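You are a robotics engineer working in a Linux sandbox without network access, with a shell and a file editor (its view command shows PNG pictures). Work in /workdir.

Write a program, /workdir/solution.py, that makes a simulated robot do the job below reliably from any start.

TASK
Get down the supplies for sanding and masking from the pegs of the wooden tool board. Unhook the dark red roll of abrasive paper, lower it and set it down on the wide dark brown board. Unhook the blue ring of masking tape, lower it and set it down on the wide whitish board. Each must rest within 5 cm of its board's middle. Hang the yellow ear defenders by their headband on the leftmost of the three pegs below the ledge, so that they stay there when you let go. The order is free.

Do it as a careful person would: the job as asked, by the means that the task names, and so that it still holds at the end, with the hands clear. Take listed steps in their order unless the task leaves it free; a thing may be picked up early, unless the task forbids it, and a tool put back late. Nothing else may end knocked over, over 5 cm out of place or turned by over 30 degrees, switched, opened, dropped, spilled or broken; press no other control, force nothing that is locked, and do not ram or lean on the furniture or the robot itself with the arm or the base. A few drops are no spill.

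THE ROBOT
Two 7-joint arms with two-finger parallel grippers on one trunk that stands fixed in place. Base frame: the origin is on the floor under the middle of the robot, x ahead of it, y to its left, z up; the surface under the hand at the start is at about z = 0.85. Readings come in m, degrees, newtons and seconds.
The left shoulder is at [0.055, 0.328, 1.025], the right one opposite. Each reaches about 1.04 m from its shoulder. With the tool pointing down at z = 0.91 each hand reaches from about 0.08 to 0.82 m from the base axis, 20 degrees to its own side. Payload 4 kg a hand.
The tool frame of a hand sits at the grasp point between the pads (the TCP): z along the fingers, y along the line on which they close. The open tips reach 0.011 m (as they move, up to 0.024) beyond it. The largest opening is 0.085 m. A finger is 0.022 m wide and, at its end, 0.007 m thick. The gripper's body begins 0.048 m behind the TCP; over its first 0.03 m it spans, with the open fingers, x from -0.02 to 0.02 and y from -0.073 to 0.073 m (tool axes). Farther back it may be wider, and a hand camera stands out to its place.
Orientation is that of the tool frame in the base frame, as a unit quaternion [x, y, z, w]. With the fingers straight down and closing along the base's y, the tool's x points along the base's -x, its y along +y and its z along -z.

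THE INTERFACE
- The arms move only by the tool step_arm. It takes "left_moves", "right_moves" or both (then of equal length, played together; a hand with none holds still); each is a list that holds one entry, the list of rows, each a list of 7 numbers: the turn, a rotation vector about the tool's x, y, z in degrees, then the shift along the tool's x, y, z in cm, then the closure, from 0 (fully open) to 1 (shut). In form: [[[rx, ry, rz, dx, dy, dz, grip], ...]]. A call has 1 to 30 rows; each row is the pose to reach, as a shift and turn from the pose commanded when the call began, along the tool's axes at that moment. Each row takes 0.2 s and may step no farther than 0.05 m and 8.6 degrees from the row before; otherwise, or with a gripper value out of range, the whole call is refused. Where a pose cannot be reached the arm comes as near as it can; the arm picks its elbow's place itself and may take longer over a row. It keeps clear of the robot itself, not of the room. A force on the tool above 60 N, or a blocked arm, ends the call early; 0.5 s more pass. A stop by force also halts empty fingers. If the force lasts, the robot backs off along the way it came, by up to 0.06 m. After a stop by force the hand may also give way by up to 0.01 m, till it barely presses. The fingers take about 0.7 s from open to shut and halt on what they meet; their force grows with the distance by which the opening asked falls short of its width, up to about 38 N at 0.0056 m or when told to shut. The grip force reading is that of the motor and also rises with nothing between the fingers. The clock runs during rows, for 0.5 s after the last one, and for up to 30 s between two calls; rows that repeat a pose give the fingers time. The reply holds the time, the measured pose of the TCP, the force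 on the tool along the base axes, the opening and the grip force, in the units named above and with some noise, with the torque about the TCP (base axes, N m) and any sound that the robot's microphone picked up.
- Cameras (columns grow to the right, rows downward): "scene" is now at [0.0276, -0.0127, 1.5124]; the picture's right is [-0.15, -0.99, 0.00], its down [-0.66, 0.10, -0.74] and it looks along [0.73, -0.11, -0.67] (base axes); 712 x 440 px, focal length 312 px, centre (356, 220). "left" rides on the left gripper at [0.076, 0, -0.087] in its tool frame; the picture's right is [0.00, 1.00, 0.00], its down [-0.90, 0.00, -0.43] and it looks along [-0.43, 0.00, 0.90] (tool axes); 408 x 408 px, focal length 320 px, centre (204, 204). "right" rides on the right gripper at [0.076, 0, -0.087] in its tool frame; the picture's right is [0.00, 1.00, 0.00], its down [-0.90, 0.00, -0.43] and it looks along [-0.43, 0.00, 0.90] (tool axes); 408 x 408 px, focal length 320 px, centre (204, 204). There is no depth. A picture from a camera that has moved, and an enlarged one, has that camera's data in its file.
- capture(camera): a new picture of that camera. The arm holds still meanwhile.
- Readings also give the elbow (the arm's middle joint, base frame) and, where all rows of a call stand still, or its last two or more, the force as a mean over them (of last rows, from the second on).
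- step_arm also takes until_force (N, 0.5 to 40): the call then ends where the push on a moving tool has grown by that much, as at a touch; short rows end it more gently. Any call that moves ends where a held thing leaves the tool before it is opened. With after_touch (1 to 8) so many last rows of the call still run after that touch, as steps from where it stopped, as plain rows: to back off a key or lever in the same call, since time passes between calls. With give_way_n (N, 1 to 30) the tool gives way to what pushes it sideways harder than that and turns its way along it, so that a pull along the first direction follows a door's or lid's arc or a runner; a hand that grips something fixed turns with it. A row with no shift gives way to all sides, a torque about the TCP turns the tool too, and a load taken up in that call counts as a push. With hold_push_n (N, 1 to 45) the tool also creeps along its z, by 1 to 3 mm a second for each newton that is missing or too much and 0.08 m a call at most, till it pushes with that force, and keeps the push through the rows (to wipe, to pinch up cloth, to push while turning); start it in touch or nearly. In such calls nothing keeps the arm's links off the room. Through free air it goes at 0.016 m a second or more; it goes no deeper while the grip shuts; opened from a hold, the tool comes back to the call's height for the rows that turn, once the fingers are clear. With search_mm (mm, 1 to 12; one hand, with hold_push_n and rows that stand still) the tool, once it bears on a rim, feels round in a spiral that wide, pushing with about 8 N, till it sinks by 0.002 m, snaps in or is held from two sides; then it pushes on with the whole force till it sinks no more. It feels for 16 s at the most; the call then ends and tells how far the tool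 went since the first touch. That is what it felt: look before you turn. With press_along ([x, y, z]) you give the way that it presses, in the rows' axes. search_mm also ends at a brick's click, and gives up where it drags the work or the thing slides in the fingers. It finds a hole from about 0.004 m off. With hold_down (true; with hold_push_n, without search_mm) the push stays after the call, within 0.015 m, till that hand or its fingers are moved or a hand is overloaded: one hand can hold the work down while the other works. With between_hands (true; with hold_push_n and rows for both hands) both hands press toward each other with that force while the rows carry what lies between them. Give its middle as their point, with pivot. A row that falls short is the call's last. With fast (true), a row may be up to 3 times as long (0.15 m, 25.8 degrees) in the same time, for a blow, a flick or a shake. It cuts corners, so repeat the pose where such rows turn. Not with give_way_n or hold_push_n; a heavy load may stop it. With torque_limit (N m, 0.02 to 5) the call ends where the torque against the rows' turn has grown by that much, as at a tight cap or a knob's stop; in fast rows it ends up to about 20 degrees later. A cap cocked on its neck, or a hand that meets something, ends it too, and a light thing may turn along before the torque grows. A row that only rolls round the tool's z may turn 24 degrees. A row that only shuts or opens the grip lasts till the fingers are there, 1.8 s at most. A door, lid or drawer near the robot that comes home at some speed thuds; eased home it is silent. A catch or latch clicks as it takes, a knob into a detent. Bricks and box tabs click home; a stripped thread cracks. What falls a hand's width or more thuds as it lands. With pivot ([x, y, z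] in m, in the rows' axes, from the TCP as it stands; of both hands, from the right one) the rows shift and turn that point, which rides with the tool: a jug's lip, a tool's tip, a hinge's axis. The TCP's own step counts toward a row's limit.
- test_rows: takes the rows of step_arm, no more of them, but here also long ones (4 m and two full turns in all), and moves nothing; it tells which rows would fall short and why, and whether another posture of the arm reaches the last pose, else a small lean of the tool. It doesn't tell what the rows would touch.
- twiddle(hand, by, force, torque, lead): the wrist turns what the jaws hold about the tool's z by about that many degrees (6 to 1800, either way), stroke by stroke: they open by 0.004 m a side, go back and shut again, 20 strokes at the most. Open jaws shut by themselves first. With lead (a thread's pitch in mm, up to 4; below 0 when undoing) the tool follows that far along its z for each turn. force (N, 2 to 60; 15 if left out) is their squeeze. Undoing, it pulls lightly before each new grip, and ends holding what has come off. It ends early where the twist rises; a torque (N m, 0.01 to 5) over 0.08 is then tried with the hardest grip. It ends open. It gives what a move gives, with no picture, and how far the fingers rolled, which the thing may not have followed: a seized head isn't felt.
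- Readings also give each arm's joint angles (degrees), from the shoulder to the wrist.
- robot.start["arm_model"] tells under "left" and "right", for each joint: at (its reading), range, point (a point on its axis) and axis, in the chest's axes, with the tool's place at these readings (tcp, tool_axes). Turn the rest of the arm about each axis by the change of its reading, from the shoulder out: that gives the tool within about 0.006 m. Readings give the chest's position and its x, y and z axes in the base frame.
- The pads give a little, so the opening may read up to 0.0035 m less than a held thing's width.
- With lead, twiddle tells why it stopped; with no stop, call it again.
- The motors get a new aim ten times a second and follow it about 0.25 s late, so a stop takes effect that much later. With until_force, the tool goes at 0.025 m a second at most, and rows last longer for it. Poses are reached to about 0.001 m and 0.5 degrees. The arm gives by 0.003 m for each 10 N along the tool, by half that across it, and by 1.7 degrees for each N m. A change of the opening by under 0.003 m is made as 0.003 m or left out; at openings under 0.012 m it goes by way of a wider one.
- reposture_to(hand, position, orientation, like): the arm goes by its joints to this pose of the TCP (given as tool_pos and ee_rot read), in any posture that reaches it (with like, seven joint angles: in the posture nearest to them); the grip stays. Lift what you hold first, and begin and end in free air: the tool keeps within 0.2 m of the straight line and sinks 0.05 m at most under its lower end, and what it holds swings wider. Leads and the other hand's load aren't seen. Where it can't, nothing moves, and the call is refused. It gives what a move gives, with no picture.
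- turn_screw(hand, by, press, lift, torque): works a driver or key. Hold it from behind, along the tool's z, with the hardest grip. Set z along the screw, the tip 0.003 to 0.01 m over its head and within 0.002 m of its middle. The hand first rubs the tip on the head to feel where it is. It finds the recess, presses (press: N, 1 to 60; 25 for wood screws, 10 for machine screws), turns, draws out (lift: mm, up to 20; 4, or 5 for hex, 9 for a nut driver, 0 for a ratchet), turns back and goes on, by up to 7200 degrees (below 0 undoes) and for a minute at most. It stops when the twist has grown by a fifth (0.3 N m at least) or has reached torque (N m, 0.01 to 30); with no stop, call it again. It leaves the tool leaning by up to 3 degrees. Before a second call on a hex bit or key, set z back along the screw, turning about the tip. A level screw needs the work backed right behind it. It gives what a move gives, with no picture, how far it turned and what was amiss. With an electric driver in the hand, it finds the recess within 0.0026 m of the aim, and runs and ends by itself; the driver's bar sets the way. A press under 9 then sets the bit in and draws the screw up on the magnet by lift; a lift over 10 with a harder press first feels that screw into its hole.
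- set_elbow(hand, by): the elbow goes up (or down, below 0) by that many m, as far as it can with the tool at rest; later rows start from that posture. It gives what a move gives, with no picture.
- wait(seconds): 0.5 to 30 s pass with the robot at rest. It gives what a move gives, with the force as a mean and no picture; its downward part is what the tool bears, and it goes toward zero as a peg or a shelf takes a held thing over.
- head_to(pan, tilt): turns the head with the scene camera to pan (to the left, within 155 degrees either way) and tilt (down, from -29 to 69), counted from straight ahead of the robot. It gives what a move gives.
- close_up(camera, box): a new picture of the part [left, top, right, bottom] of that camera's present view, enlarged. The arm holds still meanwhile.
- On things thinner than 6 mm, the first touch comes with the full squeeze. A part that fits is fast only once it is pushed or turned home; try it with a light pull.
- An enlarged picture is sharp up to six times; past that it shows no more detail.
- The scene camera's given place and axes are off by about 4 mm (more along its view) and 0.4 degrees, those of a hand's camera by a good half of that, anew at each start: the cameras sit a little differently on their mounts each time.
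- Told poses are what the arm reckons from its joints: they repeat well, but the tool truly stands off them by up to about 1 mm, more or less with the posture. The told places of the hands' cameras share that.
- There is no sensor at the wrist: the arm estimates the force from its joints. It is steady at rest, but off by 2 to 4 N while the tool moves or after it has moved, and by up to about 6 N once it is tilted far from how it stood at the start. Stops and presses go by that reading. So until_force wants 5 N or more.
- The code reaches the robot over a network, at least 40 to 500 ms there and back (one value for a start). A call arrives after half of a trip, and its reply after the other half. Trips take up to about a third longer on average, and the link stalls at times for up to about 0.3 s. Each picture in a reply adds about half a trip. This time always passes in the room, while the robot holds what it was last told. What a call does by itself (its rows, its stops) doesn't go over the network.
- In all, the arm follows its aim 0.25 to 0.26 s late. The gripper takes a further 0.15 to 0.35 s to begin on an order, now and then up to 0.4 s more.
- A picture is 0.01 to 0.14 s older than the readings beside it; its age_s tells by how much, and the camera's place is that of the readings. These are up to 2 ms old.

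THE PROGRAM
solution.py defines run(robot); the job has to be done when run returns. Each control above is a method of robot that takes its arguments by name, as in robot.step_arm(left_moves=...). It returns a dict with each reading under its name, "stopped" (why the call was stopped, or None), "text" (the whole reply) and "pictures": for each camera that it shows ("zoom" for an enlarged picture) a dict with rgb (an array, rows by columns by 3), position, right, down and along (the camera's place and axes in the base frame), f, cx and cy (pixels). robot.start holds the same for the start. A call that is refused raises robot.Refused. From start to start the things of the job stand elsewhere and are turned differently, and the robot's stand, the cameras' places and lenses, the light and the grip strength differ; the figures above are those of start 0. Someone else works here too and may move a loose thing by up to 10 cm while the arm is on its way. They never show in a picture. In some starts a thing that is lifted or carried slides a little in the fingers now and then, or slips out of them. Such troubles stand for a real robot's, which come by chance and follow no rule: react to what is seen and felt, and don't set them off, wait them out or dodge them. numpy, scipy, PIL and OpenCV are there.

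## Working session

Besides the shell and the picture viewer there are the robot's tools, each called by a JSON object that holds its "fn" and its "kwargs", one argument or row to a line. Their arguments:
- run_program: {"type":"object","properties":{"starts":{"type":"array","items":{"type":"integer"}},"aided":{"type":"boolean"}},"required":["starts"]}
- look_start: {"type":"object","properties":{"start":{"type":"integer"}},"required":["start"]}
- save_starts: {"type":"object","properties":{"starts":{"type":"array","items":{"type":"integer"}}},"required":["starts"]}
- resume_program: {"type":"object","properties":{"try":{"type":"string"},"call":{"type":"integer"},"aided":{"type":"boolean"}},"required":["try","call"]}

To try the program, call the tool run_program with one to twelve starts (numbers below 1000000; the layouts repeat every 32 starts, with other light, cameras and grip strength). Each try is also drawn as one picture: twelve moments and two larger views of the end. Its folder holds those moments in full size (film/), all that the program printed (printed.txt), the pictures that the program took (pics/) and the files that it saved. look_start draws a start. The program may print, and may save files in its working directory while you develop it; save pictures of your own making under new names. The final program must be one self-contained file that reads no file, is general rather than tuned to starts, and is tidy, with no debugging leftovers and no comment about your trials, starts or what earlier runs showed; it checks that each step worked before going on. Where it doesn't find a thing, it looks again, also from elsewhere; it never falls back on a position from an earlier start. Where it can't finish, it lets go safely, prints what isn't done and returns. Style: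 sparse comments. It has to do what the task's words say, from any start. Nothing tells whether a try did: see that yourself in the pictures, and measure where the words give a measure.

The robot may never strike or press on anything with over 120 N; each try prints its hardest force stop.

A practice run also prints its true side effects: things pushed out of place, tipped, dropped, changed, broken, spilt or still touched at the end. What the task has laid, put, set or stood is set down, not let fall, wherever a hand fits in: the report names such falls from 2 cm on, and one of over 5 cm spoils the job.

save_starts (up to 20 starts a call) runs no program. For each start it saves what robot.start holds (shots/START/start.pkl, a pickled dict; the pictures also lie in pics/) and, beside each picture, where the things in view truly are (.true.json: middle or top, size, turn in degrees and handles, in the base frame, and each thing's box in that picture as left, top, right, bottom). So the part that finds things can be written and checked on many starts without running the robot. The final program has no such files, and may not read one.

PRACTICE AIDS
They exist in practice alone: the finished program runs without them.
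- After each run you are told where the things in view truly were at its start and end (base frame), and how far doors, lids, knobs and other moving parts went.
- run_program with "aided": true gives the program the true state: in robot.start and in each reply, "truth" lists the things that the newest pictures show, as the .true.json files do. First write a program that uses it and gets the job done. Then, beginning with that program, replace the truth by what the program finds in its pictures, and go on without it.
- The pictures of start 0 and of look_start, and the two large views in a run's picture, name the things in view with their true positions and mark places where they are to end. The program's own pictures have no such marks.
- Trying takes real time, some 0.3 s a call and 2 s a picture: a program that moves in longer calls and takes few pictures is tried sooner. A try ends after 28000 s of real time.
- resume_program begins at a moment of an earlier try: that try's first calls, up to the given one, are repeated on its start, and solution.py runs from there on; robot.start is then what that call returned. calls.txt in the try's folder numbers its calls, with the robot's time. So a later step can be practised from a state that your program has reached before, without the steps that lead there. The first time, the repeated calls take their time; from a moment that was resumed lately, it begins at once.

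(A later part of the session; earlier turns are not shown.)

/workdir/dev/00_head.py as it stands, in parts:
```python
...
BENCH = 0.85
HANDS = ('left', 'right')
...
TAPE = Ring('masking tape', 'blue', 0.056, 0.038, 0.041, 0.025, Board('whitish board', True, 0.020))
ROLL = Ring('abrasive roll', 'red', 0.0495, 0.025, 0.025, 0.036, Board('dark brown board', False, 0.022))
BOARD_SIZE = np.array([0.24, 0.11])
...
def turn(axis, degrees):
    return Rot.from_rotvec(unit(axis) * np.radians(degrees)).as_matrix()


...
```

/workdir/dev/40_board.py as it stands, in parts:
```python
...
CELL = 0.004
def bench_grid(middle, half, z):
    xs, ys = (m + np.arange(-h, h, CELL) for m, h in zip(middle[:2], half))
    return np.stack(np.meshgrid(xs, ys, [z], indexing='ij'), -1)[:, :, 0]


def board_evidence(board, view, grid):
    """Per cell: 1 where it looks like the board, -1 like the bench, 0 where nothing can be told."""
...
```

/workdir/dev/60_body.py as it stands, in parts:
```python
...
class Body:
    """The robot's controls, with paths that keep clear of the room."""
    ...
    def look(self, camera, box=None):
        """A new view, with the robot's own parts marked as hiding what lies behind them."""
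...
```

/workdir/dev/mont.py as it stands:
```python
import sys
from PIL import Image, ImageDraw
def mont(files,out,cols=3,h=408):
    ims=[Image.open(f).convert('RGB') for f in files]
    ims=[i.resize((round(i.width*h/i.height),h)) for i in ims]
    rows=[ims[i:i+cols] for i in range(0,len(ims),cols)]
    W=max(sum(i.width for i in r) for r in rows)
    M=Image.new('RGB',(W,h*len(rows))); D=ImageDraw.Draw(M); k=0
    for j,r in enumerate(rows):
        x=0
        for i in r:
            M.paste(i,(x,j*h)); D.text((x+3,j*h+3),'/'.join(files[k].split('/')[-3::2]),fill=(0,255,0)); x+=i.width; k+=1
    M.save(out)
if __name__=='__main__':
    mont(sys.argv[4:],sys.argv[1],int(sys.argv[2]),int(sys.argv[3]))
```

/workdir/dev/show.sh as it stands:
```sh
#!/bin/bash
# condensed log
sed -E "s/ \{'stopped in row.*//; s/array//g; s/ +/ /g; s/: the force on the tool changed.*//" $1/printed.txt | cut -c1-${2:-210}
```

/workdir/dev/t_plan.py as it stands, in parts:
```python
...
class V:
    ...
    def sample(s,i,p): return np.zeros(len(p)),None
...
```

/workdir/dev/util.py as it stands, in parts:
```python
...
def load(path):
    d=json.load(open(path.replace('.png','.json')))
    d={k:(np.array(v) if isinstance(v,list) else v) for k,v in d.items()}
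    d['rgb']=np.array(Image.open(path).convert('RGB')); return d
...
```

```bash
cd /workdir; cat dev/t_find.py dev/util.py dev/util2.py dev/t_plan.py; dev/show.sh runs/008_start6 230 | grep -n -E '^(board|spot|TROUBLE|masking|abrasive|ear|in place|All|Not)' | cut -c1-230 | head -50; ls runs/008_start6/pics | grep scene.png | tr '\n' ' '
```

```text
for f in ('00_head','dbg','10_view','20_ring','30_ear','40_board','50_arm','60_body','util2'): exec(open(f'dev/{f}.py').read())
def log(*a):
    global LB; LB=a
T_=[]
for s in range(20):
    st=pickle.load(open(f'shots/{s}/start.pkl','rb'))
    v=View(st['pictures']['scene'])
    class R: start=st
    b=Body(R)
    for h in HANDS:
        (c,),r=b.balls(h,b.joints(h))
        ball=np.array([unit(d) for d in product((-1,0,1),repeat=3) if any(d)])
        pts=c[:,None]+ball*r[:,None,None]*1.15
        for i in range(len(c)):
            P=pts[i:i+2].reshape(-1,3) if i<8 else np.vstack([pts[i],pts[14]]); P=P[v.depth(P)>.02]
            if len(P)>3: v.paint(v.hidden,P)
    T={t['name']:t for t in json.load(open(f'shots/{s}/pics/000_scene.true.json'))['things']}
    t=time.time();o=[]
    for r,n in ((TAPE,'ash board'),(ROLL,'walnut board')):
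        find_board(r.board,[v]);sc,p,L=LB[2];o+=[round(sc,2),(p-T[n]['centre'])[:2].round(3),round(90-abs(90-angle(L,turn(Z,T[n]['yaw'])@X)))]
    t1=time.time();e=find_defenders(v);E=T['ear defenders']
    print(s,*o,round(t1-t,1),e and ((e[0]-E['centre']-turn(Z,E['yaw'])@Y*.037+Z*.015).round(3),round(angle(e[1][:,1]*[1,1,0],turn(Z,E['yaw'])@Y),1),round(angle(e[1][:,2],Z)),round(defenders_match(v,e),2)),round(time.time()-t1,1))
    if s in (0,3,4,9,18):
        g=bench_grid([.55,0],(.4,.9),.87)
        T_.append(np.hstack([v.sample(v.rgb,g)[0][::-1,::-1]]+[np.dstack([x[::-1,::-1]]*3).astype('u1') for x in [board_evidence(r.board,v,g)*127+127 for r in (TAPE,ROLL)]+[np.clip(bare_bench(v)[1][12:212]*2500,0,255)]]))
Image.fromarray(np.vstack(T_)).save('tmp/a.png')
for f,w,r,p in [('028',.018,TAPE,(.521,-.177)),('032',.018,TAPE,(.521,-.177)),('034',.018,TAPE,(.521,-.177)),('040',.085,TAPE,(.521,-.177)),('066',.026,ROLL,(.491,-.449)),('070',.026,ROLL,(.491,-.449)),('078',.085,ROLL,(.491,-.449))]:
    v=handview(f'runs/005_start0/pics/{f}_right.png',w)
    for d in ([0,0,0],[.05,.06,0],[0,-.09,0]):
        find_board(r.board,[v],(np.array([*p,.87])+d,Y));print(f,d,round(LB[2][0],2),LB[2][1][:2]-p,end=' | ')
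    o=find_ring(r,v); print(o and (o[0].round(3),o[1].round(2),round(o[2],2)))
V=[handview(f'runs/005_start0/pics/{f}_left.png') for f in ('085','087','089')]
t=time.time();print(find_peg(V[:2],np.array([.93,0,1.23]),(.05,.015,.015)),find_peg(V,np.array([.93,0,1.23]),(.05,.015,.015)),find_peg(V,np.array([.93,0.04,1.2]),(.05,.015,.015)),time.time()-t)
v=View(load('runs/003_start0/pics/001_zoom.png'))
print(find_peg([v],np.array([.93,-.5,1.23]),(.01,.03,.03)),find_peg([v],np.array([.93,-.4,1.23]),(.01,.03,.03)))
import json, numpy as np
from PIL import Image
def load(path):
    d=json.load(open(path.replace('.png','.json')))
    d={k:(np.array(v) if isinstance(v,list) else v) for k,v in d.items()}
    d['rgb']=np.array(Image.open(path).convert('RGB')); return d
def ray(p,u,v):
    d=p['along']+p['right']*(u-p['cx'])/p['f']+p['down']*(v-p['cy'])/p['f']; return d/np.linalg.norm(d)
def tri(L):
    A=np.zeros((3,3));b=np.zeros(3)
    for p,u,v in L:
        d=ray(p,u,v);M=np.eye(3)-np.outer(d,d);A+=M;b+=M@p['position']
    x=np.linalg.solve(A,b)
    return x,[np.linalg.norm(np.cross(x-p['position'],ray(p,u,v))) for p,u,v in L]
import sys,time,pickle,glob; sys.path.insert(0,'dev')
from util import load,Image,json
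def handview(f,w=.085):
    v=View(load(f))
    if 'left' in f or 'right' in f:
        c,s=.9015,.4327
        y=v.axes[0]; z=c*v.axes[2]-s*v.axes[1]; R=np.column_stack([np.cross(y,z),y,z]); p=v.origin-R@[.076,0,-.087]
        v.tool=(p,R)
        for b in finger_blocks(w): v.paint(v.hidden,p+b@R.T)
    return v
def overlay(v,img):
    im=(255*(v.rgb/255)**.7).astype('u1')
    for l,c in ((1,(0,255,0)),(2,(255,0,255))):
        cv2.drawContours(im,cv2.findContours((img==l).astype('u1'),cv2.RETR_LIST,cv2.CHAIN_APPROX_NONE)[0],-1,c,1)
    return im
np.set_printoptions(precision=4,suppress=True,linewidth=200,legacy='1.25')
import pickle,json,time
exec(open('/workdir/solution.py').read())
LG=[]
def log(*a): LG.append(a)
rng=np.random.default_rng(1)
class V:
    camera='scene'; clutter=np.zeros((10,10),np.float32)
    def sample(s,i,p): return np.zeros(len(p)),None
for s in range(20):
  for rep in range(2):
    st=pickle.load(open(f'shots/{s}/start.pkl','rb'))
    class R: start=st
    j=Job(R); j.now=dict(st)
    T={t['name']:t for t in json.load(open(f'shots/{s}/pics/000_scene.true.json'))['things']}
    out=[]
    def setq(h,q):
        _,_,p,Rm=j.arms[h].forward(q); j.now[h+'_joint angles']=q; j.now[h+'_tool_pos']=p[0]; j.now[h+'_ee_rot']=Rot.from_matrix(Rm[0]).as_quat()
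    def go(h,p,Rm):
        t=time.time()
        try:
            r=j.route(h,j.best_postures(h,p,Rm,j.joints(h))[::2])
        except Trouble: out.append('FAIL'); return
        d=np.abs(np.diff([j.joints(h)]+r,axis=0)).max(1).sum()
        out.append(f"{len(r)}/{d:.0f}"+('!%.1f'%(time.time()-t) if time.time()-t>.5 else '')); setq(h,r[-1])
    def jump(h,p,Rm):
        q=j.arms[h].postures(p,Rm)
        if not len(q): out.append('UNREACH'); return
        setq(h,q[np.argmin(np.abs(q-j.joints(h)).max(1))])
    j.go=go
    for h in HANDS: j.park(h)
    j.peg=np.array(T['masking tape']['centre'])+Z*.033
    sh=lambda: rep*np.append(rng.uniform(-.07,.07,2),0)
    for ring,bn,a in((TAPE,'ash board',[.96,-.23,-.13]),(ROLL,'walnut board',[.97,.21,-.06])):
        B=T[bn]; place=np.array([*B['centre'][:2],.87])+sh(),turn(Z,B['yaw'])@X
        pl=j.choose(j.ring_options(ring,ring_pose(np.array(T[ring.name]['centre']),unit(a)),place),HANDS,V(),np.zeros((10,10),'u1'))
        h=pl.hand; p,Rm=placed(pl.pose,pl.grasp); out.append('|'+h[0]); go(h,p-Rm[:,2]*.15,Rm); j.held=inverse(pl.grasp); j.carry(h,np.array([[0,0,0,ring.outer]]),None)
        jump(h,p+[-.14,0,.01],Rm)
        e,w=min(((j.arms[h].effort(*j.tool_for(ring_flat(ring,place[0],turn(Z,a)@place[1]),Z*.12))+1.5*abs(np.sin(np.radians(a))),a) for a in range(0,360,45)))
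        out.append(f'e{e:.1f}'); go(h,*j.tool_for(ring_flat(ring,place[0],turn(Z,w)@place[1]),Z*.12)); j.load[h]=None; j.park(h)
    E=T['ear defenders']; o=np.array(E['centre'])+turn(Z,E['yaw'])@Y*.037+sh(); pose=lying(*o[:2],E['yaw']+rep*rng.uniform(0,360))
    pl=j.choose(j.band_options(pose),HANDS,V(),np.zeros((10,10),'u1')); h=pl.hand; out.append('|'+h[0])
    go(h,j.peg+[-.12,.055,-.02],frame(X,-Y)); jump(h,j.peg+[-.17,-.055,-.02],frame(X,-Y))
    p,Rm=placed(pl.pose,pl.grasp); go(h,p-Rm[:,2]*.15,Rm); jump(h,p,Rm); out.append(f'e{j.arms[h].effort(p,Rm):.1f}'); jump(h,p+Z*.15,Rm)
    j.held=inverse(pl.grasp); j.carry(h,DEFENDER_BALLS,None); g=hanging(j.peg)
    go(h,*j.tool_for(g,Z*.022+g[1][:,2]*.17)); out.append(f'e{j.arms[h].effort(*j.tool_for(g,Z*.022)):.1f}')
    ok=[]
    for sag in (0,10,20,30):
        j.held=placed((Z*.012,turn(Y,sag)),placed((-Z*.012,np.eye(3)),inverse(pl.grasp))); ok.append(int(j.can_hang(h,*j.tool_for(g,Z*.022))))
    j.load[h]=None; go(h,j.peg+[-.16,0,-.06],frame(X,-Y)); j.park(h)
    print(s,*out,ok,[x[1:] for x in LG if x[0]=="can_hang"][-4:])
3:spot masking tape (([0.93 , 0.0004, 1.1997]), ([ 0.9754, -0.1265, -0.1805]), 0.7976710334788938) (([ 0.9201, -0.0004, 1.2026]), ([ 0.9667, -0.2165, -0.1364]), 0.9624291497975709)
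4:spot abrasive roll (([ 0.9694, -0.2628, 1.2005]), ([ 0.9976, 0.048 , -0.0496]), 0.7852941176470588) (([ 0.921 , -0.2509, 1.2152]), ([ 0.9823, 0.1772, -0.06 ]), 0.9130232196940281)
7:board whitish board (1.1392305, ([ 0.554, -0.168, 0.87 ]), ([0.1045, 0.9945, 0. ]))
8:spot masking tape (([0.93 , 0.0004, 1.1997]), ([ 0.9754, -0.1265, -0.1805]), 0.7976710334788938) (([ 0.9203, -0.0004, 1.2025]), ([ 0.9669, -0.2156, -0.1368]), 0.9629779650032404)
27:board whitish board (0.7379823582002345, ([ 0.548, -0.166, 0.87 ]), ([0.1045, 0.9945, 0. ]))
30:board whitish board (0.4711081413552255, ([ 0.546, -0.164, 0.87 ]), ([0.1045, 0.9945, 0. ]))
37:board whitish board (0.9642553059384317, ([ 0.548, -0.166, 0.87 ]), ([0.1045, 0.9945, 0. ]))
38:in place? (([ 0.548, -0.166, 0.87 ]), ([0.1045, 0.9945, 0. ])) (([ 0.5458, -0.1633, 0.8773]), ([ 0.0416, -0.0012, 0.9991]), 0.9195871033515993)
40:board dark brown board (1.1944617, ([ 0.478, -0.412, 0.872]), ([-0.9781, 0.2079, 0. ]))
41:spot abrasive roll (([ 0.2551, -1.0381, 0.9893]), ([0.9354, 0.223 , 0.2743]), 0.8441011235955056) (([ 0.2373, -1.0283, 0.9937]), ([0.7947, 0.5424, 0.2726]), 0.7104421294397506)
45:abrasive roll onto the dark brown board: it is no longer where it was
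46:TROUBLE at t 79.8
48:board dark brown board (1.1946496, ([ 0.478, -0.412, 0.872]), ([-0.9781, 0.2079, 0. ]))
49:spot abrasive roll (([ 0.969 , -0.263 , 1.2007]), ([ 0.998 , 0.0591, -0.0231]), 0.7952871870397643) (([ 0.9218, -0.2511, 1.2151]), ([ 0.982 , 0.1777, -0.0637]), 0.910935738444194)
68:board dark brown board (0.760418984107682, ([ 0.48 , -0.41 , 0.872]), ([-0.9781, 0.2079, 0. ]))
71:board dark brown board (0.4782396207632422, ([ 0.482, -0.412, 0.872]), ([-0.9659, 0.2588, 0. ]))
78:board dark brown board (0.9737405131639838, ([ 0.48 , -0.41 , 0.872]), ([-0.9781, 0.2079, 0. ]))
79:in place? (([ 0.48 , -0.41 , 0.872]), ([-0.9781, 0.2079, 0. ])) (([ 0.4816, -0.4109, 0.8866]), ([0.0139, 0.0223, 0.9997]), 0.8928473804100228)
124:board whitish board (0.85597765, ([0.258, 0.1 , 0.87 ]), ([0.0523, 0.9986, 0. ]))
125:spot masking tape (([ 0.5661, -0.1701, 0.8709]), ([-0.0528, -0.0123, 0.9985]), 0.8158844765342961) (([ 0.5516, -0.1667, 0.8866]), ([-0.0145, -0.0001, 0.9999]), 0.9656095343904656)
128:board whitish board (0.30932845557743566, ([0.248, 0.034, 0.87 ]), ([-0.3584, 0.9336, 0. ]))
129:in place? (([0.248, 0.034, 0.87 ]), ([-0.3584, 0.9336, 0. ])) None
146:board whitish board (0.11773462525606576, ([0.42, 0.13, 0.87]), ([0.0523, 0.9986, 0. ]))
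147:board whitish board (0.1473875192850092, ([0.14 , 0.174, 0.87 ]), ([0.309 , 0.9511, 0. ]))
150:board whitish board (0.08539275128589195, ([0.168, 0.094, 0.87 ]), ([0.454, 0.891, 0. ]))
151:board whitish board (0.1269880498519817, ([0.136, 0.15 , 0.87 ]), ([0.309 , 0.9511, 0. ]))
158:board whitish board (0.12332149609935597, ([0.156, 0.114, 0.87 ]), ([0., 1., 0.]))
159:board whitish board (0.13887845062904008, ([0.132, 0.15 , 0.87 ]), ([0.309 , 0.9511, 0. ]))
162:board whitish board (0.08803527105794472, ([0.168, 0.094, 0.87 ]), ([0.454, 0.891, 0. ]))
163:board whitish board (0.13283274342130325, ([0.136, 0.158, 0.87 ]), ([0.3584, 0.9336, 0. ]))
170:board whitish board (0.12048053769191722, ([0.156, 0.118, 0.87 ]), ([0., 1., 0.]))
171:board whitish board (0.13884970006517927, ([0.136, 0.158, 0.87 ]), ([0.309 , 0.9511, 0. ]))
174:board whitish board (0.0844854482252332, ([0.168, 0.09 , 0.87 ]), ([0.454, 0.891, 0. ]))
175:board whitish board (0.12738844413729095, ([0.132, 0.154, 0.87 ]), ([0.3584, 0.9336, 0. ]))
182:board whitish board (0.11747074887168721, ([0.156, 0.114, 0.87 ]), ([0., 1., 0.]))
183:board whitish board (0.14556657920989186, ([0.136, 0.15 , 0.87 ]), ([0.309 , 0.9511, 0. ]))
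186:board whitish board (0.08802946705565971, ([0.168, 0.094, 0.87 ]), ([0.454, 0.891, 0. ]))
187:board whitish board (0.12978145133170277, ([0.136, 0.15 , 0.87 ]), ([0.309 , 0.9511, 0. ]))
192:masking tape onto the whitish board: it cannot be set down on the whitish board
193:TROUBLE at t 320.0
205:board whitish board (1.1561118, ([ 0.554, -0.168, 0.87 ]), ([0.1045, 0.9945, 0. ]))
206:spot masking tape (([0.458 , 0.0875, 0.8459]), ([-0.0854, -0.0194, 0.9962]), 0.8511627906976744) (([0.4439, 0.0835, 0.8661]), ([-0.0178, -0.003 , 0.9998]), 0.9605284356371838)
222:board whitish board (0.7744965212175074, ([ 0.548, -0.166, 0.87 ]), ([0.1045, 0.9945, 0. ]))
225:board whitish board (0.4594774274155585, ([ 0.55 , -0.164, 0.87 ]), ([0.1045, 0.9945, 0. ]))
232:board whitish board (0.979043814353654, ([ 0.548, -0.166, 0.87 ]), ([0.1045, 0.9945, 0. ]))
233:in place? (([ 0.548, -0.166, 0.87 ]), ([0.1045, 0.9945, 0. ])) (([ 0.5499, -0.1641, 0.8774]), ([ 0.0365, -0.0001, 0.9993]), 0.917780323278605)
235:board dark brown board (0.65057755, ([ 0.478, -0.408, 0.872]), ([-0.9781, 0.2079, 0. ]))
236:spot abrasive roll (([ 0.2498, -1.0311, 0.9921]), ([0.8931, 0.2985, 0.3367]), 0.7985185185185185) (([ 0.2398, -1.0295, 0.9924]), ([0.8028, 0.5066, 0.3146]), 0.7139268531528079)
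239:board dark brown board (0.8658643315615058, ([ 0.48 , -0.41 , 0.872]), ([-0.9659, 0.2588, 0. ]))
240:in place? (([ 0.48 , -0.41 , 0.872]), ([-0.9659, 0.2588, 0. ])) (([ 0.4821, -0.4085, 0.8878]), ([0.0251, 0.0656, 0.9975]), 0.8853097345132743)
000_scene.png 005_scene.png 044_scene.png 052_scene.png 087_scene.png 134_scene.png 155_scene.png 158_scene.png 165_scene.png 168_scene.png 175_scene.png 178_scene.png 185_scene.png 188_scene.png 205_scene.png 232_scene.png 238_scene.png 240_scene.png 260_scene.png 263_scene.png 270_scene.png 273_scene.png 280_scene.png 283_scene.png 290_scene.png 293_scene.png 309_scene.png 335_scene.png 341_scene.png 
```

{"fn": "save_starts", "kwargs": {
  "starts": [32,33,34,35,36,37,38,39,40,41,42,43,44,45,46,47,48,49,50,51]
}}

```text
shots/32: start.pkl, pics/000_scene.true.json, pics/000_right.true.json, pics/000_left.true.json
shots/33: start.pkl, pics/000_scene.true.json, pics/000_right.true.json, pics/000_left.true.json
shots/34: start.pkl, pics/000_scene.true.json, pics/000_right.true.json, pics/000_left.true.json
shots/35: start.pkl, pics/000_scene.true.json, pics/000_right.true.json, pics/000_left.true.json
shots/36: start.pkl, pics/000_scene.true.json, pics/000_right.true.json, pics/000_left.true.json
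shots/37: start.pkl, pics/000_scene.true.json, pics/000_right.true.json, pics/000_left.true.json
shots/38: start.pkl, pics/000_scene.true.json, pics/000_right.true.json, pics/000_left.true.json
shots/39: start.pkl, pics/000_scene.true.json, pics/000_right.true.json, pics/000_left.true.json
shots/40: start.pkl, pics/000_scene.true.json, pics/000_right.true.json, pics/000_left.true.json
shots/41: start.pkl, pics/000_scene.true.json, pics/000_right.true.json, pics/000_left.true.json
shots/42: start.pkl, pics/000_scene.true.json, pics/000_right.true.json, pics/000_left.true.json
shots/43: start.pkl, pics/000_scene.true.json, pics/000_right.true.json, pics/000_left.true.json
shots/44: start.pkl, pics/000_scene.true.json, pics/000_right.true.json, pics/000_left.true.json
shots/45: start.pkl, pics/000_scene.true.json, pics/000_right.true.json, pics/000_left.true.json
shots/46: start.pkl, pics/000_scene.true.json, pics/000_right.true.json, pics/000_left.true.json
shots/47: start.pkl, pics/000_scene.true.json, pics/000_right.true.json, pics/000_left.true.json
shots/48: start.pkl, pics/000_scene.true.json, pics/000_right.true.json, pics/000_left.true.json
shots/49: start.pkl, pics/000_scene.true.json, pics/000_right.true.json, pics/000_left.true.json
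shots/50: start.pkl, pics/000_scene.true.json, pics/000_right.true.json, pics/000_left.true.json
shots/51: start.pkl, pics/000_scene.true.json, pics/000_right.true.json, pics/000_left.true.json
```

{"fn": "save_starts", "kwargs": {
  "starts": [64,65,66,67,68,69,70,71,72,73,74,75,76,77,78,79,80,81,82,83]
}}

```text
shots/64: start.pkl, pics/000_scene.true.json, pics/000_right.true.json, pics/000_left.true.json
shots/65: start.pkl, pics/000_scene.true.json, pics/000_right.true.json, pics/000_left.true.json
shots/66: start.pkl, pics/000_scene.true.json, pics/000_right.true.json, pics/000_left.true.json
shots/67: start.pkl, pics/000_scene.true.json, pics/000_right.true.json, pics/000_left.true.json
shots/68: start.pkl, pics/000_scene.true.json, pics/000_right.true.json, pics/000_left.true.json
shots/69: start.pkl, pics/000_scene.true.json, pics/000_right.true.json, pics/000_left.true.json
shots/70: start.pkl, pics/000_scene.true.json, pics/000_right.true.json, pics/000_left.true.json
shots/71: start.pkl, pics/000_scene.true.json, pics/000_right.true.json, pics/000_left.true.json
shots/72: start.pkl, pics/000_scene.true.json, pics/000_right.true.json, pics/000_left.true.json
shots/73: start.pkl, pics/000_scene.true.json, pics/000_right.true.json, pics/000_left.true.json
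shots/74: start.pkl, pics/000_scene.true.json, pics/000_right.true.json, pics/000_left.true.json
shots/75: start.pkl, pics/000_scene.true.json, pics/000_right.true.json, pics/000_left.true.json
shots/76: start.pkl, pics/000_scene.true.json, pics/000_right.true.json, pics/000_left.true.json
shots/77: start.pkl, pics/000_scene.true.json, pics/000_right.true.json, pics/000_left.true.json
shots/78: start.pkl, pics/000_scene.true.json, pics/000_right.true.json, pics/000_left.true.json
shots/79: start.pkl, pics/000_scene.true.json, pics/000_right.true.json, pics/000_left.true.json
shots/80: start.pkl, pics/000_scene.true.json, pics/000_right.true.json, pics/000_left.true.json
shots/81: start.pkl, pics/000_scene.true.json, pics/000_right.true.json, pics/000_left.true.json
shots/82: start.pkl, pics/000_scene.true.json, pics/000_right.true.json, pics/000_left.true.json
shots/83: start.pkl, pics/000_scene.true.json, pics/000_right.true.json, pics/000_left.true.json
```

{"fn": "save_starts", "kwargs": {
  "starts": [96,97,98,99,100,101,102,103,104,105,106,107,108,109,110,111,112,113,114,115]
}}

```text
shots/96: start.pkl, pics/000_scene.true.json, pics/000_right.true.json, pics/000_left.true.json
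shots/97: start.pkl, pics/000_scene.true.json, pics/000_right.true.json, pics/000_left.true.json
shots/98: start.pkl, pics/000_scene.true.json, pics/000_right.true.json, pics/000_left.true.json
shots/99: start.pkl, pics/000_scene.true.json, pics/000_right.true.json, pics/000_left.true.json
shots/100: start.pkl, pics/000_scene.true.json, pics/000_right.true.json, pics/000_left.true.json
shots/101: start.pkl, pics/000_scene.true.json, pics/000_right.true.json, pics/000_left.true.json
shots/102: start.pkl, pics/000_scene.true.json, pics/000_right.true.json, pics/000_left.true.json
shots/103: start.pkl, pics/000_scene.true.json, pics/000_right.true.json, pics/000_left.true.json
shots/104: start.pkl, pics/000_scene.true.json, pics/000_right.true.json, pics/000_left.true.json
shots/105: start.pkl, pics/000_scene.true.json, pics/000_right.true.json, pics/000_left.true.json
shots/106: start.pkl, pics/000_scene.true.json, pics/000_right.true.json, pics/000_left.true.json
shots/107: start.pkl, pics/000_scene.true.json, pics/000_right.true.json, pics/000_left.true.json
shots/108: start.pkl, pics/000_scene.true.json, pics/000_right.true.json, pics/000_left.true.json
shots/109: start.pkl, pics/000_scene.true.json, pics/000_right.true.json, pics/000_left.true.json
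shots/110: start.pkl, pics/000_scene.true.json, pics/000_right.true.json, pics/000_left.true.json
shots/111: start.pkl, pics/000_scene.true.json, pics/000_right.true.json, pics/000_left.true.json
shots/112: start.pkl, pics/000_scene.true.json, pics/000_right.true.json, pics/000_left.true.json
shots/113: start.pkl, pics/000_scene.true.json, pics/000_right.true.json, pics/000_left.true.json
shots/114: start.pkl, pics/000_scene.true.json, pics/000_right.true.json, pics/000_left.true.json
shots/115: start.pkl, pics/000_scene.true.json, pics/000_right.true.json, pics/000_left.true.json
```

```bash
cd /workdir; P=runs/008_start6/pics; python3 dev/mont.py tmp/m.png 2 440 $P/005_scene.png $P/134_scene.png $P/044_scene.png $P/238_scene.png
```

```text
(no output)
```

View /workdir/tmp/m.png

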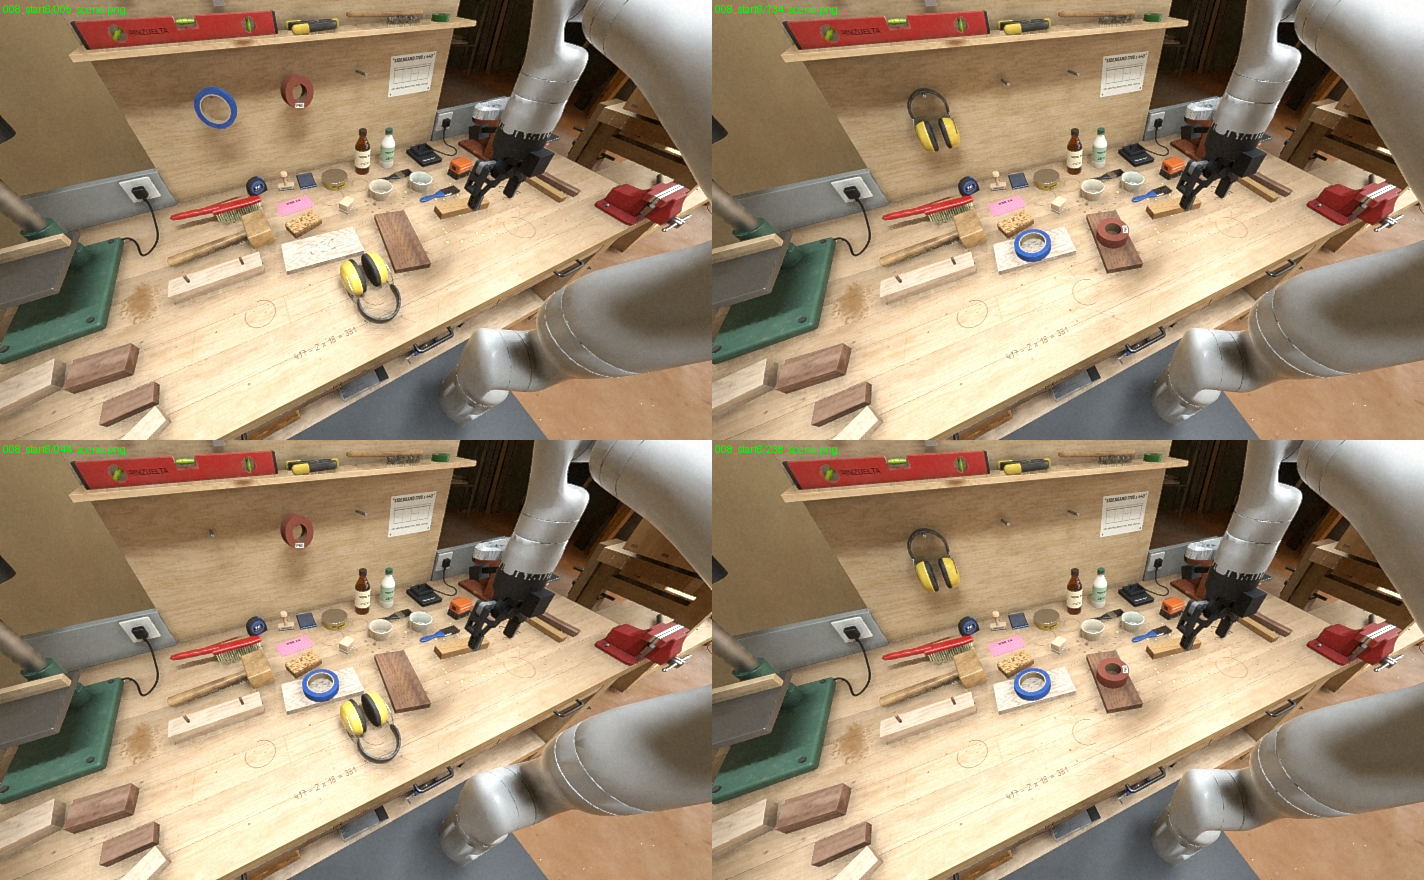

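```bash
cd /workdir; cat > dev/util3.py <<'EOF'
for f in ('00_head','dbg','10_view','20_ring','30_ear','40_board','50_arm','60_body','util2'): exec(open(f'/workdir/dev/{f}.py').read())
import os
def log(*a):
    global LB; LB=a
SHOTS=sorted(int(s) for s in os.listdir('/workdir/shots'))
def shot(s):
    st=pickle.load(open(f'/workdir/shots/{s}/start.pkl','rb'))
    class R:
        start=st
        @staticmethod
        def capture(camera): return {'pictures':st['pictures']}
    b=Body(R); v=b.look('scene')
    T={t['name']:t for t in json.load(open(f'/workdir/shots/{s}/pics/000_scene.true.json'))['things']}
    return v,T,b
EOF
cat > dev/t_b1.py <<'EOF'
exec(open('dev/util3.py').read())
rows=[];ims=[]
for s in SHOTS:
    v,T,b=shot(s)
    B=T['ash board']; c=np.array([*B['centre'][:2],.87]); A=turn(Z,B['yaw'])
    g=bench_grid(np.zeros(2),(.1,.04),0)@A.T+c
    col,seen=v.sample(v.rgb.astype('f4'),g); board=np.median(col[seen],0) if seen.any() else None
    g=bench_grid(np.array([.38,0]),(.16,.3),.85); col,seen=v.sample(cv2.GaussianBlur(v.rgb.astype('f4'),(0,0),2),g); col=col[seen]
    o=np.argsort(col[:,1]); 
    print(s,board,col[o[len(o)//2]].round(),col[o[int(len(o)*.95)]].round(), 'ear',T['ear defenders']['centre'][:2],T['ear defenders']['yaw'], 'peg',T['masking tape']['centre'][:2])
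    ims.append((col[o[int(len(o)*.95)]][2],s))
print(sorted(ims)[-8:],sorted(ims)[:4])
EOF
python3 dev/t_b1.py
```

```text
0 [170.4907 151.4502 136.0894] [170. 139. 111.] [189. 156. 127.] ear [0.316, 0.128] -11.0 peg [0.922, 0.0]
1 [199.7275 189.5674 172.8472] [181. 157. 126.] [211. 189. 158.] ear [0.322, 0.284] 148.0 peg [0.922, 0.2]
2 [194.377  180.1523 164.5   ] [171. 145. 118.] [193. 176. 159.] ear [0.324, 0.146] 158.0 peg [0.922, 0.3]
3 [158.9795 138.5376 118.2012] [148. 120.  90.] [162. 142. 122.] ear [0.384, 0.121] -169.0 peg [0.922, 0.0]
4 [224.3223 206.2529 188.4829] [223. 193. 160.] [249. 220. 185.] ear [0.325, -0.124] 124.0 peg [0.922, -0.1]
5 [214.1182 196.5854 173.3281] [217. 186. 148.] [241. 212. 170.] ear [0.324, -0.156] -30.0 peg [0.922, -0.1]
6 [238.6997 223.7417 203.1919] [248. 221. 183.] [254. 239. 201.] ear [0.35, -0.239] 91.0 peg [0.922, 0.0]
7 [195.4985 190.7334 176.2422] [173. 158. 131.] [188. 181. 166.] ear [0.336, 0.089] -136.0 peg [0.922, 0.1]
8 [172.2671 159.0234 140.6035] [166. 142. 111.] [184. 159. 126.] ear [0.403, 0.115] -122.0 peg [0.922, 0.0]
9 [241.9268 235.2363 224.6426] [225. 201. 172.] [247. 234. 208.] ear [0.307, 0.265] -19.0 peg [0.922, 0.25]
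10 [217.9321 193.8579 176.4727] [197. 162. 131.] [224. 186. 154.] ear [0.373, 0.115] 104.0 peg [0.972, 0.15]
11 [219.561  197.0811 179.0645] [206. 170. 137.] [238. 202. 167.] ear [0.336, 0.067] 102.0 peg [0.922, 0.2]
12 [204.1719 189.0586 169.9663] [193. 162. 128.] [205. 192. 174.] ear [0.443, 0.294] -99.0 peg [0.972, 0.25]
13 [233.5562 219.5288 201.5737] [224. 194. 159.] [236. 214. 183.] ear [0.308, 0.21] -179.0 peg [0.922, 0.2]
14 [239.1465 221.1719 198.2471] [226. 193. 156.] [245. 218. 181.] ear [0.377, -0.002] 166.0 peg [0.922, 0.2]
15 [217.9922 199.1992 187.5508] [200. 167. 140.] [215. 195. 182.] ear [0.372, 0.241] 144.0 peg [0.972, 0.15]
16 [195.7949 173.3091 155.9771] [178. 144. 113.] [199. 164. 133.] ear [0.353, 0.027] -161.0 peg [0.922, 0.1]
17 [178.5742 171.8906 165.6445] [162. 147. 128.] [182. 166. 147.] ear [0.35, -0.07] 162.0 peg [0.922, 0.0]
18 [165.1997 153.0962 140.9883] [176. 153. 126.] [200. 177. 150.] ear [0.362, -0.005] 143.0 peg [0.922, 0.0]
19 [247.7324 224.9629 200.0923] [245. 210. 167.] [253. 226. 185.] ear [0.323, 0.303] -36.0 peg [0.922, 0.2]
32 [216.458  192.4336 169.7998] [211. 175. 139.] [236. 197. 117.] ear [0.316, 0.128] -11.0 peg [0.922, 0.0]
33 [224.6846 218.1104 205.2051] [207. 184. 154.] [223. 218. 207.] ear [0.322, 0.284] 148.0 peg [0.922, 0.2]
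34 [226.1484 207.4648 186.021 ] [203. 172. 139.] [238. 209. 172.] ear [0.324, 0.146] 158.0 peg [0.922, 0.3]
35 [180.3052 167.623  152.6025] [168. 144. 114.] [184. 171. 156.] ear [0.384, 0.121] -169.0 peg [0.922, 0.0]
36 [211.665  197.6104 182.8789] [208. 181. 149.] [225. 205. 175.] ear [0.325, -0.124] 124.0 peg [0.922, -0.1]
37 [234.9053 219.8145 197.2578] [241. 211. 170.] [253. 239. 197.] ear [0.324, -0.156] -30.0 peg [0.922, -0.1]
38 [194.4888 180.4321 162.751 ] [199. 172. 139.] [218. 190. 156.] ear [0.35, -0.239] 91.0 peg [0.922, 0.0]
39 [204.1699 185.7168 170.6289] [184. 155. 127.] [210. 180. 152.] ear [0.336, 0.089] -136.0 peg [0.922, 0.1]
40 [192.458  180.1592 161.5576] [185. 161. 129.] [206. 180. 144.] ear [0.403, 0.115] -122.0 peg [0.922, 0.0]
41 [219.4536 209.6055 201.4595] [206. 181. 156.] [221. 210. 201.] ear [0.307, 0.265] -19.0 peg [0.922, 0.25]
42 [224.2871 202.5088 180.0508] [211. 176. 141.] [232. 200. 163.] ear [0.373, 0.115] 104.0 peg [0.972, 0.15]
43 [237.8223 232.7891 225.6699] [227. 205. 175.] [252. 238. 212.] ear [0.336, 0.067] 102.0 peg [0.922, 0.2]
44 [235.752  215.0674 190.2896] [214. 179. 140.] [244. 212. 172.] ear [0.443, 0.294] -99.0 peg [0.972, 0.25]
45 [211.1035 195.7285 184.2451] [208. 178. 150.] [228. 201. 173.] ear [0.308, 0.21] -179.0 peg [0.922, 0.2]
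46 [230.3301 221.2578 205.6582] [220. 194. 161.] [241. 222. 191.] ear [0.377, -0.002] 166.0 peg [0.922, 0.2]
47 [222.5957 205.0269 186.2871] [202. 173. 142.] [221. 201. 181.] ear [0.372, 0.241] 144.0 peg [0.972, 0.15]
48 [178.3047 156.4004 136.0205] [159. 130. 101.] [172. 149. 127.] ear [0.353, 0.027] -161.0 peg [0.922, 0.1]
49 [184.4336 168.7339 147.7012] [180. 152. 117.] [203. 173. 135.] ear [0.35, -0.07] 162.0 peg [0.922, 0.0]
50 [164.0137 151.0137 144.4126] [174. 150. 129.] [189. 171. 158.] ear [0.362, -0.005] 143.0 peg [0.922, 0.0]
51 [222.2153 210.5059 191.4102] [219. 192. 156.] [232. 209. 172.] ear [0.323, 0.303] -36.0 peg [0.922, 0.2]
64 [183.957  170.1875 151.5254] [177. 153. 123.] [199. 173. 139.] ear [0.316, 0.128] -11.0 peg [0.922, 0.0]
65 [186.1152 166.752  148.4722] [161. 134. 106.] [185. 166. 147.] ear [0.322, 0.284] 148.0 peg [0.922, 0.2]
66 [173.9531 167.3032 157.1152] [154. 137. 113.] [183. 165. 141.] ear [0.324, 0.146] 158.0 peg [0.922, 0.3]
67 [186.1763 161.4902 137.75  ] [175. 141. 105.] [202. 165. 128.] ear [0.384, 0.121] -169.0 peg [0.922, 0.0]
68 [181.0542 172.4209 158.0039] [190. 168. 137.] [221. 198. 164.] ear [0.325, -0.124] 124.0 peg [0.922, -0.1]
69 [182.4668 164.5273 150.5488] [184. 154. 126.] [202. 173. 145.] ear [0.324, -0.156] -30.0 peg [0.922, -0.1]
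70 [219.1309 198.4893 171.5625] [221. 187. 146.] [237. 205. 160.] ear [0.35, -0.239] 91.0 peg [0.922, 0.0]
71 [201.0762 204.3203 197.8008] [184. 175. 154.] [211. 201. 176.] ear [0.336, 0.089] -136.0 peg [0.922, 0.1]
72 [183.707  171.832  162.4893] [176. 154. 132.] [195. 173. 149.] ear [0.403, 0.115] -122.0 peg [0.922, 0.0]
73 [227.3457 231.0708 220.7935] [215. 201. 173.] [229. 233. 224.] ear [0.307, 0.265] -19.0 peg [0.922, 0.25]
74 [173.3164 167.4429 164.0381] [159. 141. 123.] [178. 162. 145.] ear [0.373, 0.115] 104.0 peg [0.972, 0.15]
75 [232.1035 215.2397 201.3975] [212. 185. 158.] [249. 218. 188.] ear [0.336, 0.067] 102.0 peg [0.922, 0.2]
76 [250.3037 235.6387 216.0977] [230. 200. 166.] [248. 234. 212.] ear [0.443, 0.294] -99.0 peg [0.972, 0.25]
77 [211.6904 196.9712 183.3799] [203. 178. 152.] [229. 202. 171.] ear [0.308, 0.21] -179.0 peg [0.922, 0.2]
78 [229.1348 209.2578 185.7812] [221. 187. 149.] [249. 218. 176.] ear [0.377, -0.002] 166.0 peg [0.922, 0.2]
79 [213.5142 206.4023 222.1836] [191. 171. 167.] [211. 202. 217.] ear [0.372, 0.241] 144.0 peg [0.972, 0.15]
80 [189.8604 175.6289 158.0938] [169. 146. 117.] [186. 162. 134.] ear [0.353, 0.027] -161.0 peg [0.922, 0.1]
81 [224.0132 197.8125 170.5   ] [235. 194. 152.] [254. 217. 173.] ear [0.35, -0.07] 162.0 peg [0.922, 0.0]
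82 [142.647  133.542  127.8818] [145. 127. 108.] [161. 144. 128.] ear [0.362, -0.005] 143.0 peg [0.922, 0.0]
83 [243.2524 217.3984 191.1709] [239. 201. 160.] [249. 220. 178.] ear [0.323, 0.303] -36.0 peg [0.922, 0.2]
96 [171.6699 162.2383 150.8809] [163. 145. 122.] [175. 164. 150.] ear [0.316, 0.128] -11.0 peg [0.922, 0.0]
97 [212.8867 208.7344 199.3789] [191. 174. 152.] [221. 207. 185.] ear [0.322, 0.284] 148.0 peg [0.922, 0.2]
98 [199.3516 173.7852 149.5498] [174. 140.  92.] [207. 168. 131.] ear [0.324, 0.146] 158.0 peg [0.922, 0.3]
99 [182.9473 178.2949 173.8457] [175. 158. 138.] [200. 184. 164.] ear [0.384, 0.121] -169.0 peg [0.922, 0.0]
100 [173.8335 160.8281 145.4219] [172. 145. 114.] [196. 170. 139.] ear [0.325, -0.124] 124.0 peg [0.922, -0.1]
101 [177.4336 170.3276 161.2559] [175. 160. 141.] [199. 181. 158.] ear [0.324, -0.156] -30.0 peg [0.922, -0.1]
102 [239.7837 216.5098 192.9531] [246. 208. 168.] [253. 227. 185.] ear [0.35, -0.239] 91.0 peg [0.922, 0.0]
103 [222.1387 216.9702 202.9785] [194. 181. 161.] [214. 208. 194.] ear [0.336, 0.089] -136.0 peg [0.922, 0.1]
104 [192.3271 173.3125 154.2578] [181. 151. 119.] [201. 170. 138.] ear [0.403, 0.115] -122.0 peg [0.922, 0.0]
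105 [204.293  188.9775 171.8271] [193. 161. 130.] [201. 188. 173.] ear [0.307, 0.265] -19.0 peg [0.922, 0.25]
106 [229.8564 225.0898 214.959 ] [215. 196. 170.] [236. 223. 196.] ear [0.373, 0.115] 104.0 peg [0.972, 0.15]
107 [218.4531 199.6074 184.5073] [187. 173. 111.] [234. 204. 172.] ear [0.336, 0.067] 102.0 peg [0.922, 0.2]
108 [199.8027 177.0664 159.7988] [177. 146. 120.] [197. 175. 159.] ear [0.443, 0.294] -99.0 peg [0.972, 0.25]
109 [231.873  215.9092 200.4688] [227. 196. 162.] [238. 222. 207.] ear [0.308, 0.21] -179.0 peg [0.922, 0.2]
110 [235.667 216.833 187.269] [219. 186. 145.] [243. 216. 172.] ear [0.377, -0.002] 166.0 peg [0.922, 0.2]
111 [212.626  199.2227 181.5156] [189. 165. 136.] [208. 194. 176.] ear [0.372, 0.241] 144.0 peg [0.972, 0.15]
112 [173.0586 172.3896 168.5   ] [157. 146. 129.] [178. 165. 147.] ear [0.353, 0.027] -161.0 peg [0.922, 0.1]
113 [186.2539 165.9771 148.5801] [179. 145. 111.] [196. 165. 134.] ear [0.35, -0.07] 162.0 peg [0.922, 0.0]
114 [154.0225 140.4961 126.4062] [160. 138. 113.] [183. 159. 132.] ear [0.362, -0.005] 143.0 peg [0.922, 0.0]
115 [188.0547 173.8076 156.8506] [179. 152. 122.] [203. 178. 145.] ear [0.323, 0.303] -36.0 peg [0.922, 0.2]
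[(201.43987, 6), (207.11002, 109), (207.14642, 33), (207.60483, 9), (211.98926, 76), (212.4086, 43), (216.5174, 79), (224.25323, 73)] [(116.56137, 32), (121.72829, 3), (126.30225, 8), (126.95427, 48)]
```

```bash
cd /workdir; cat >> dev/util3.py <<'EOF'
def parked_view(f,s):
    _,T,b=shot(s); b.now=dict(b.now)
    for h in HANDS: b.now[h+'_joint angles']=[-20,-10,7,91,1,99,27]
    class R:
        @staticmethod
        def capture(camera): return {'pictures':{'scene':load(f)}}
    b.robot=R
    return b.look('scene'),T,b
def run_scenes():
    for f in sorted(glob.glob('/workdir/runs/00[78]_start*/pics/*_scene.png')):
        s=int(f.split('start')[1].split('/')[0]); n=int(os.path.basename(f)[:3])
        if 0<n<150 and not (s in (0,4) and n>100): yield (f[14:].replace('/pics',''),*parked_view(f,s)[:2])
EOF
cat > dev/t_b2.py <<'EOF'
exec(open('dev/util3.py').read())
if len(sys.argv)>1: exec(open(sys.argv[1]).read())
from multiprocessing import Pool
def scores(board,v):
    grid = bench_grid(np.array([0.55, 0]), (0.4, 0.9), BENCH + board.height)
    ev=board_evidence(board,v,grid)
    cells = bench_grid(np.zeros(2), (0.16, 0.16), 0); best=-9
    for yaw in range(0,180,6):
        beyond = (np.abs(cells @ turn(Z,yaw)[:, :2]) - BOARD_SIZE / 2).max(-1)
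        kernel = np.where(beyond < 0, 1.0, -0.7 * (beyond < 0.02)) * CELL ** 2 / BOARD_SIZE.prod()
        best=np.maximum(best,cv2.filter2D(ev, -1, kernel.astype(np.float32), borderType=cv2.BORDER_CONSTANT))
    return grid,best,ev
def one(a):
    n,v,T=a; o=[]
    for r,k in ((TAPE,'ash board'),(ROLL,'walnut board')):
        if k not in T: o+=[(9,0,0,0)]; continue
        g,S,ev=scores(r.board,v); d=np.linalg.norm(g[...,:2]-T[k]['centre'][:2],axis=-1)
        i=np.argmax(np.where(d<.1,S,-9)); j=np.argmax(np.where(d>.14,S,-9))
        o+=[(round(float(S.flat[i]),2),round(float(d.flat[i]),3),round(float(S.flat[j]),2),g.reshape(-1,3)[j][:2].round(2).tolist())]
    return n,o
items=[(s,*shot(s)[:2]) for s in SHOTS]+list(run_scenes())
cv2.setNumThreads(1)
R=Pool(8).map(one,items)
for k in (0,1):
    print('lowest true',[(n,o[k][:2]) for n,o in sorted(R,key=lambda r:r[1][k][0])[:12]])
    print('worst err',[(n,o[k][:2]) for n,o in sorted(R,key=lambda r:-r[1][k][1])[:8]])
    print('highest false',[(n,o[k]) for n,o in sorted(R,key=lambda r:-r[1][k][2])[:8]])
EOF
nproc; time python3 dev/t_b2.py
```

```text
2
lowest true [('008_start6/044_scene.png', (0.69, 0.002)), ('008_start6/052_scene.png', (0.7, 0.002)), ('008_start6/087_scene.png', (0.7, 0.002)), ('008_start6/134_scene.png', (0.74, 0.004)), ('008_start0/044_scene.png', (0.79, 0.004)), ('007_start0/048_scene.png', (0.8, 0.004)), ('007_start0/083_scene.png', (0.8, 0.004)), ('007_start1/044_scene.png', (0.8, 0.007)), ('007_start1/078_scene.png', (0.8, 0.007)), ('007_start1/128_scene.png', (0.8, 0.01)), ('008_start0/080_scene.png', (0.8, 0.003)), ('007_start2/044_scene.png', (0.81, 0.004))]
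worst err [('008_start4/043_scene.png', (0.82, 0.021)), ('008_start4/078_scene.png', (0.82, 0.021)), (4, (1.22, 0.017)), ('008_start4/005_scene.png', (1.25, 0.017)), (73, (1.23, 0.013)), ('008_start9/044_scene.png', (0.85, 0.013)), ('008_start9/078_scene.png', (0.85, 0.013)), ('008_start9/122_scene.png', (0.85, 0.013))]
highest false [('008_start6/044_scene.png', (0.69, 0.002, 0.89, [0.25, -0.05])), ('008_start6/052_scene.png', (0.7, 0.002, 0.89, [0.25, -0.04])), ('008_start6/087_scene.png', (0.7, 0.002, 0.89, [0.25, -0.04])), ('008_start6/005_scene.png', (1.14, 0.004, 0.85, [0.25, -0.04])), ('008_start6/134_scene.png', (0.74, 0.004, 0.83, [0.26, 0.1])), (16, (1.16, 0.007, 0.68, [0.57, 0.24])), (109, (1.22, 0.007, 0.65, [0.57, 0.32])), (115, (1.24, 0.004, 0.64, [0.57, 0.33]))]
lowest true [(100, (0.07, 0.094)), (82, (0.21, 0.012)), (114, (0.27, 0.011)), (8, (0.28, 0.012)), (96, (0.5, 0.009)), (72, (0.51, 0.009)), (40, (0.54, 0.009)), (64, (0.57, 0.013)), (49, (0.61, 0.013)), (113, (0.64, 0.017)), ('008_start6/087_scene.png', (0.66, 0.01)), ('008_start6/134_scene.png', (0.66, 0.007))]
worst err [(100, (0.07, 0.094)), (5, (0.88, 0.021)), ('008_start4/078_scene.png', (0.82, 0.021)), (4, (1.18, 0.02)), (81, (1.14, 0.02)), ('008_start4/005_scene.png', (1.21, 0.02)), ('008_start4/043_scene.png', (1.21, 0.02)), (101, (0.93, 0.018))]
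highest false [('007_start1/005_scene.png', (1.29, 0.008, 0.6, [0.69, -0.68])), (70, (1.15, 0.007, 0.59, [0.44, 0.43])), ('007_start1/044_scene.png', (1.28, 0.008, 0.59, [0.69, -0.68])), ('007_start1/128_scene.png', (0.87, 0.011, 0.58, [0.69, -0.68])), (102, (1.12, 0.01, 0.56, [0.45, 0.44])), ('007_start1/078_scene.png', (0.87, 0.011, 0.56, [0.69, -0.68])), (74, (1.23, 0.006, 0.55, [0.44, 0.5])), (78, (1.22, 0.007, 0.55, [0.44, 0.63]))]
real	0m25.922s
user	0m45.317s
sys	0m2.398s
```

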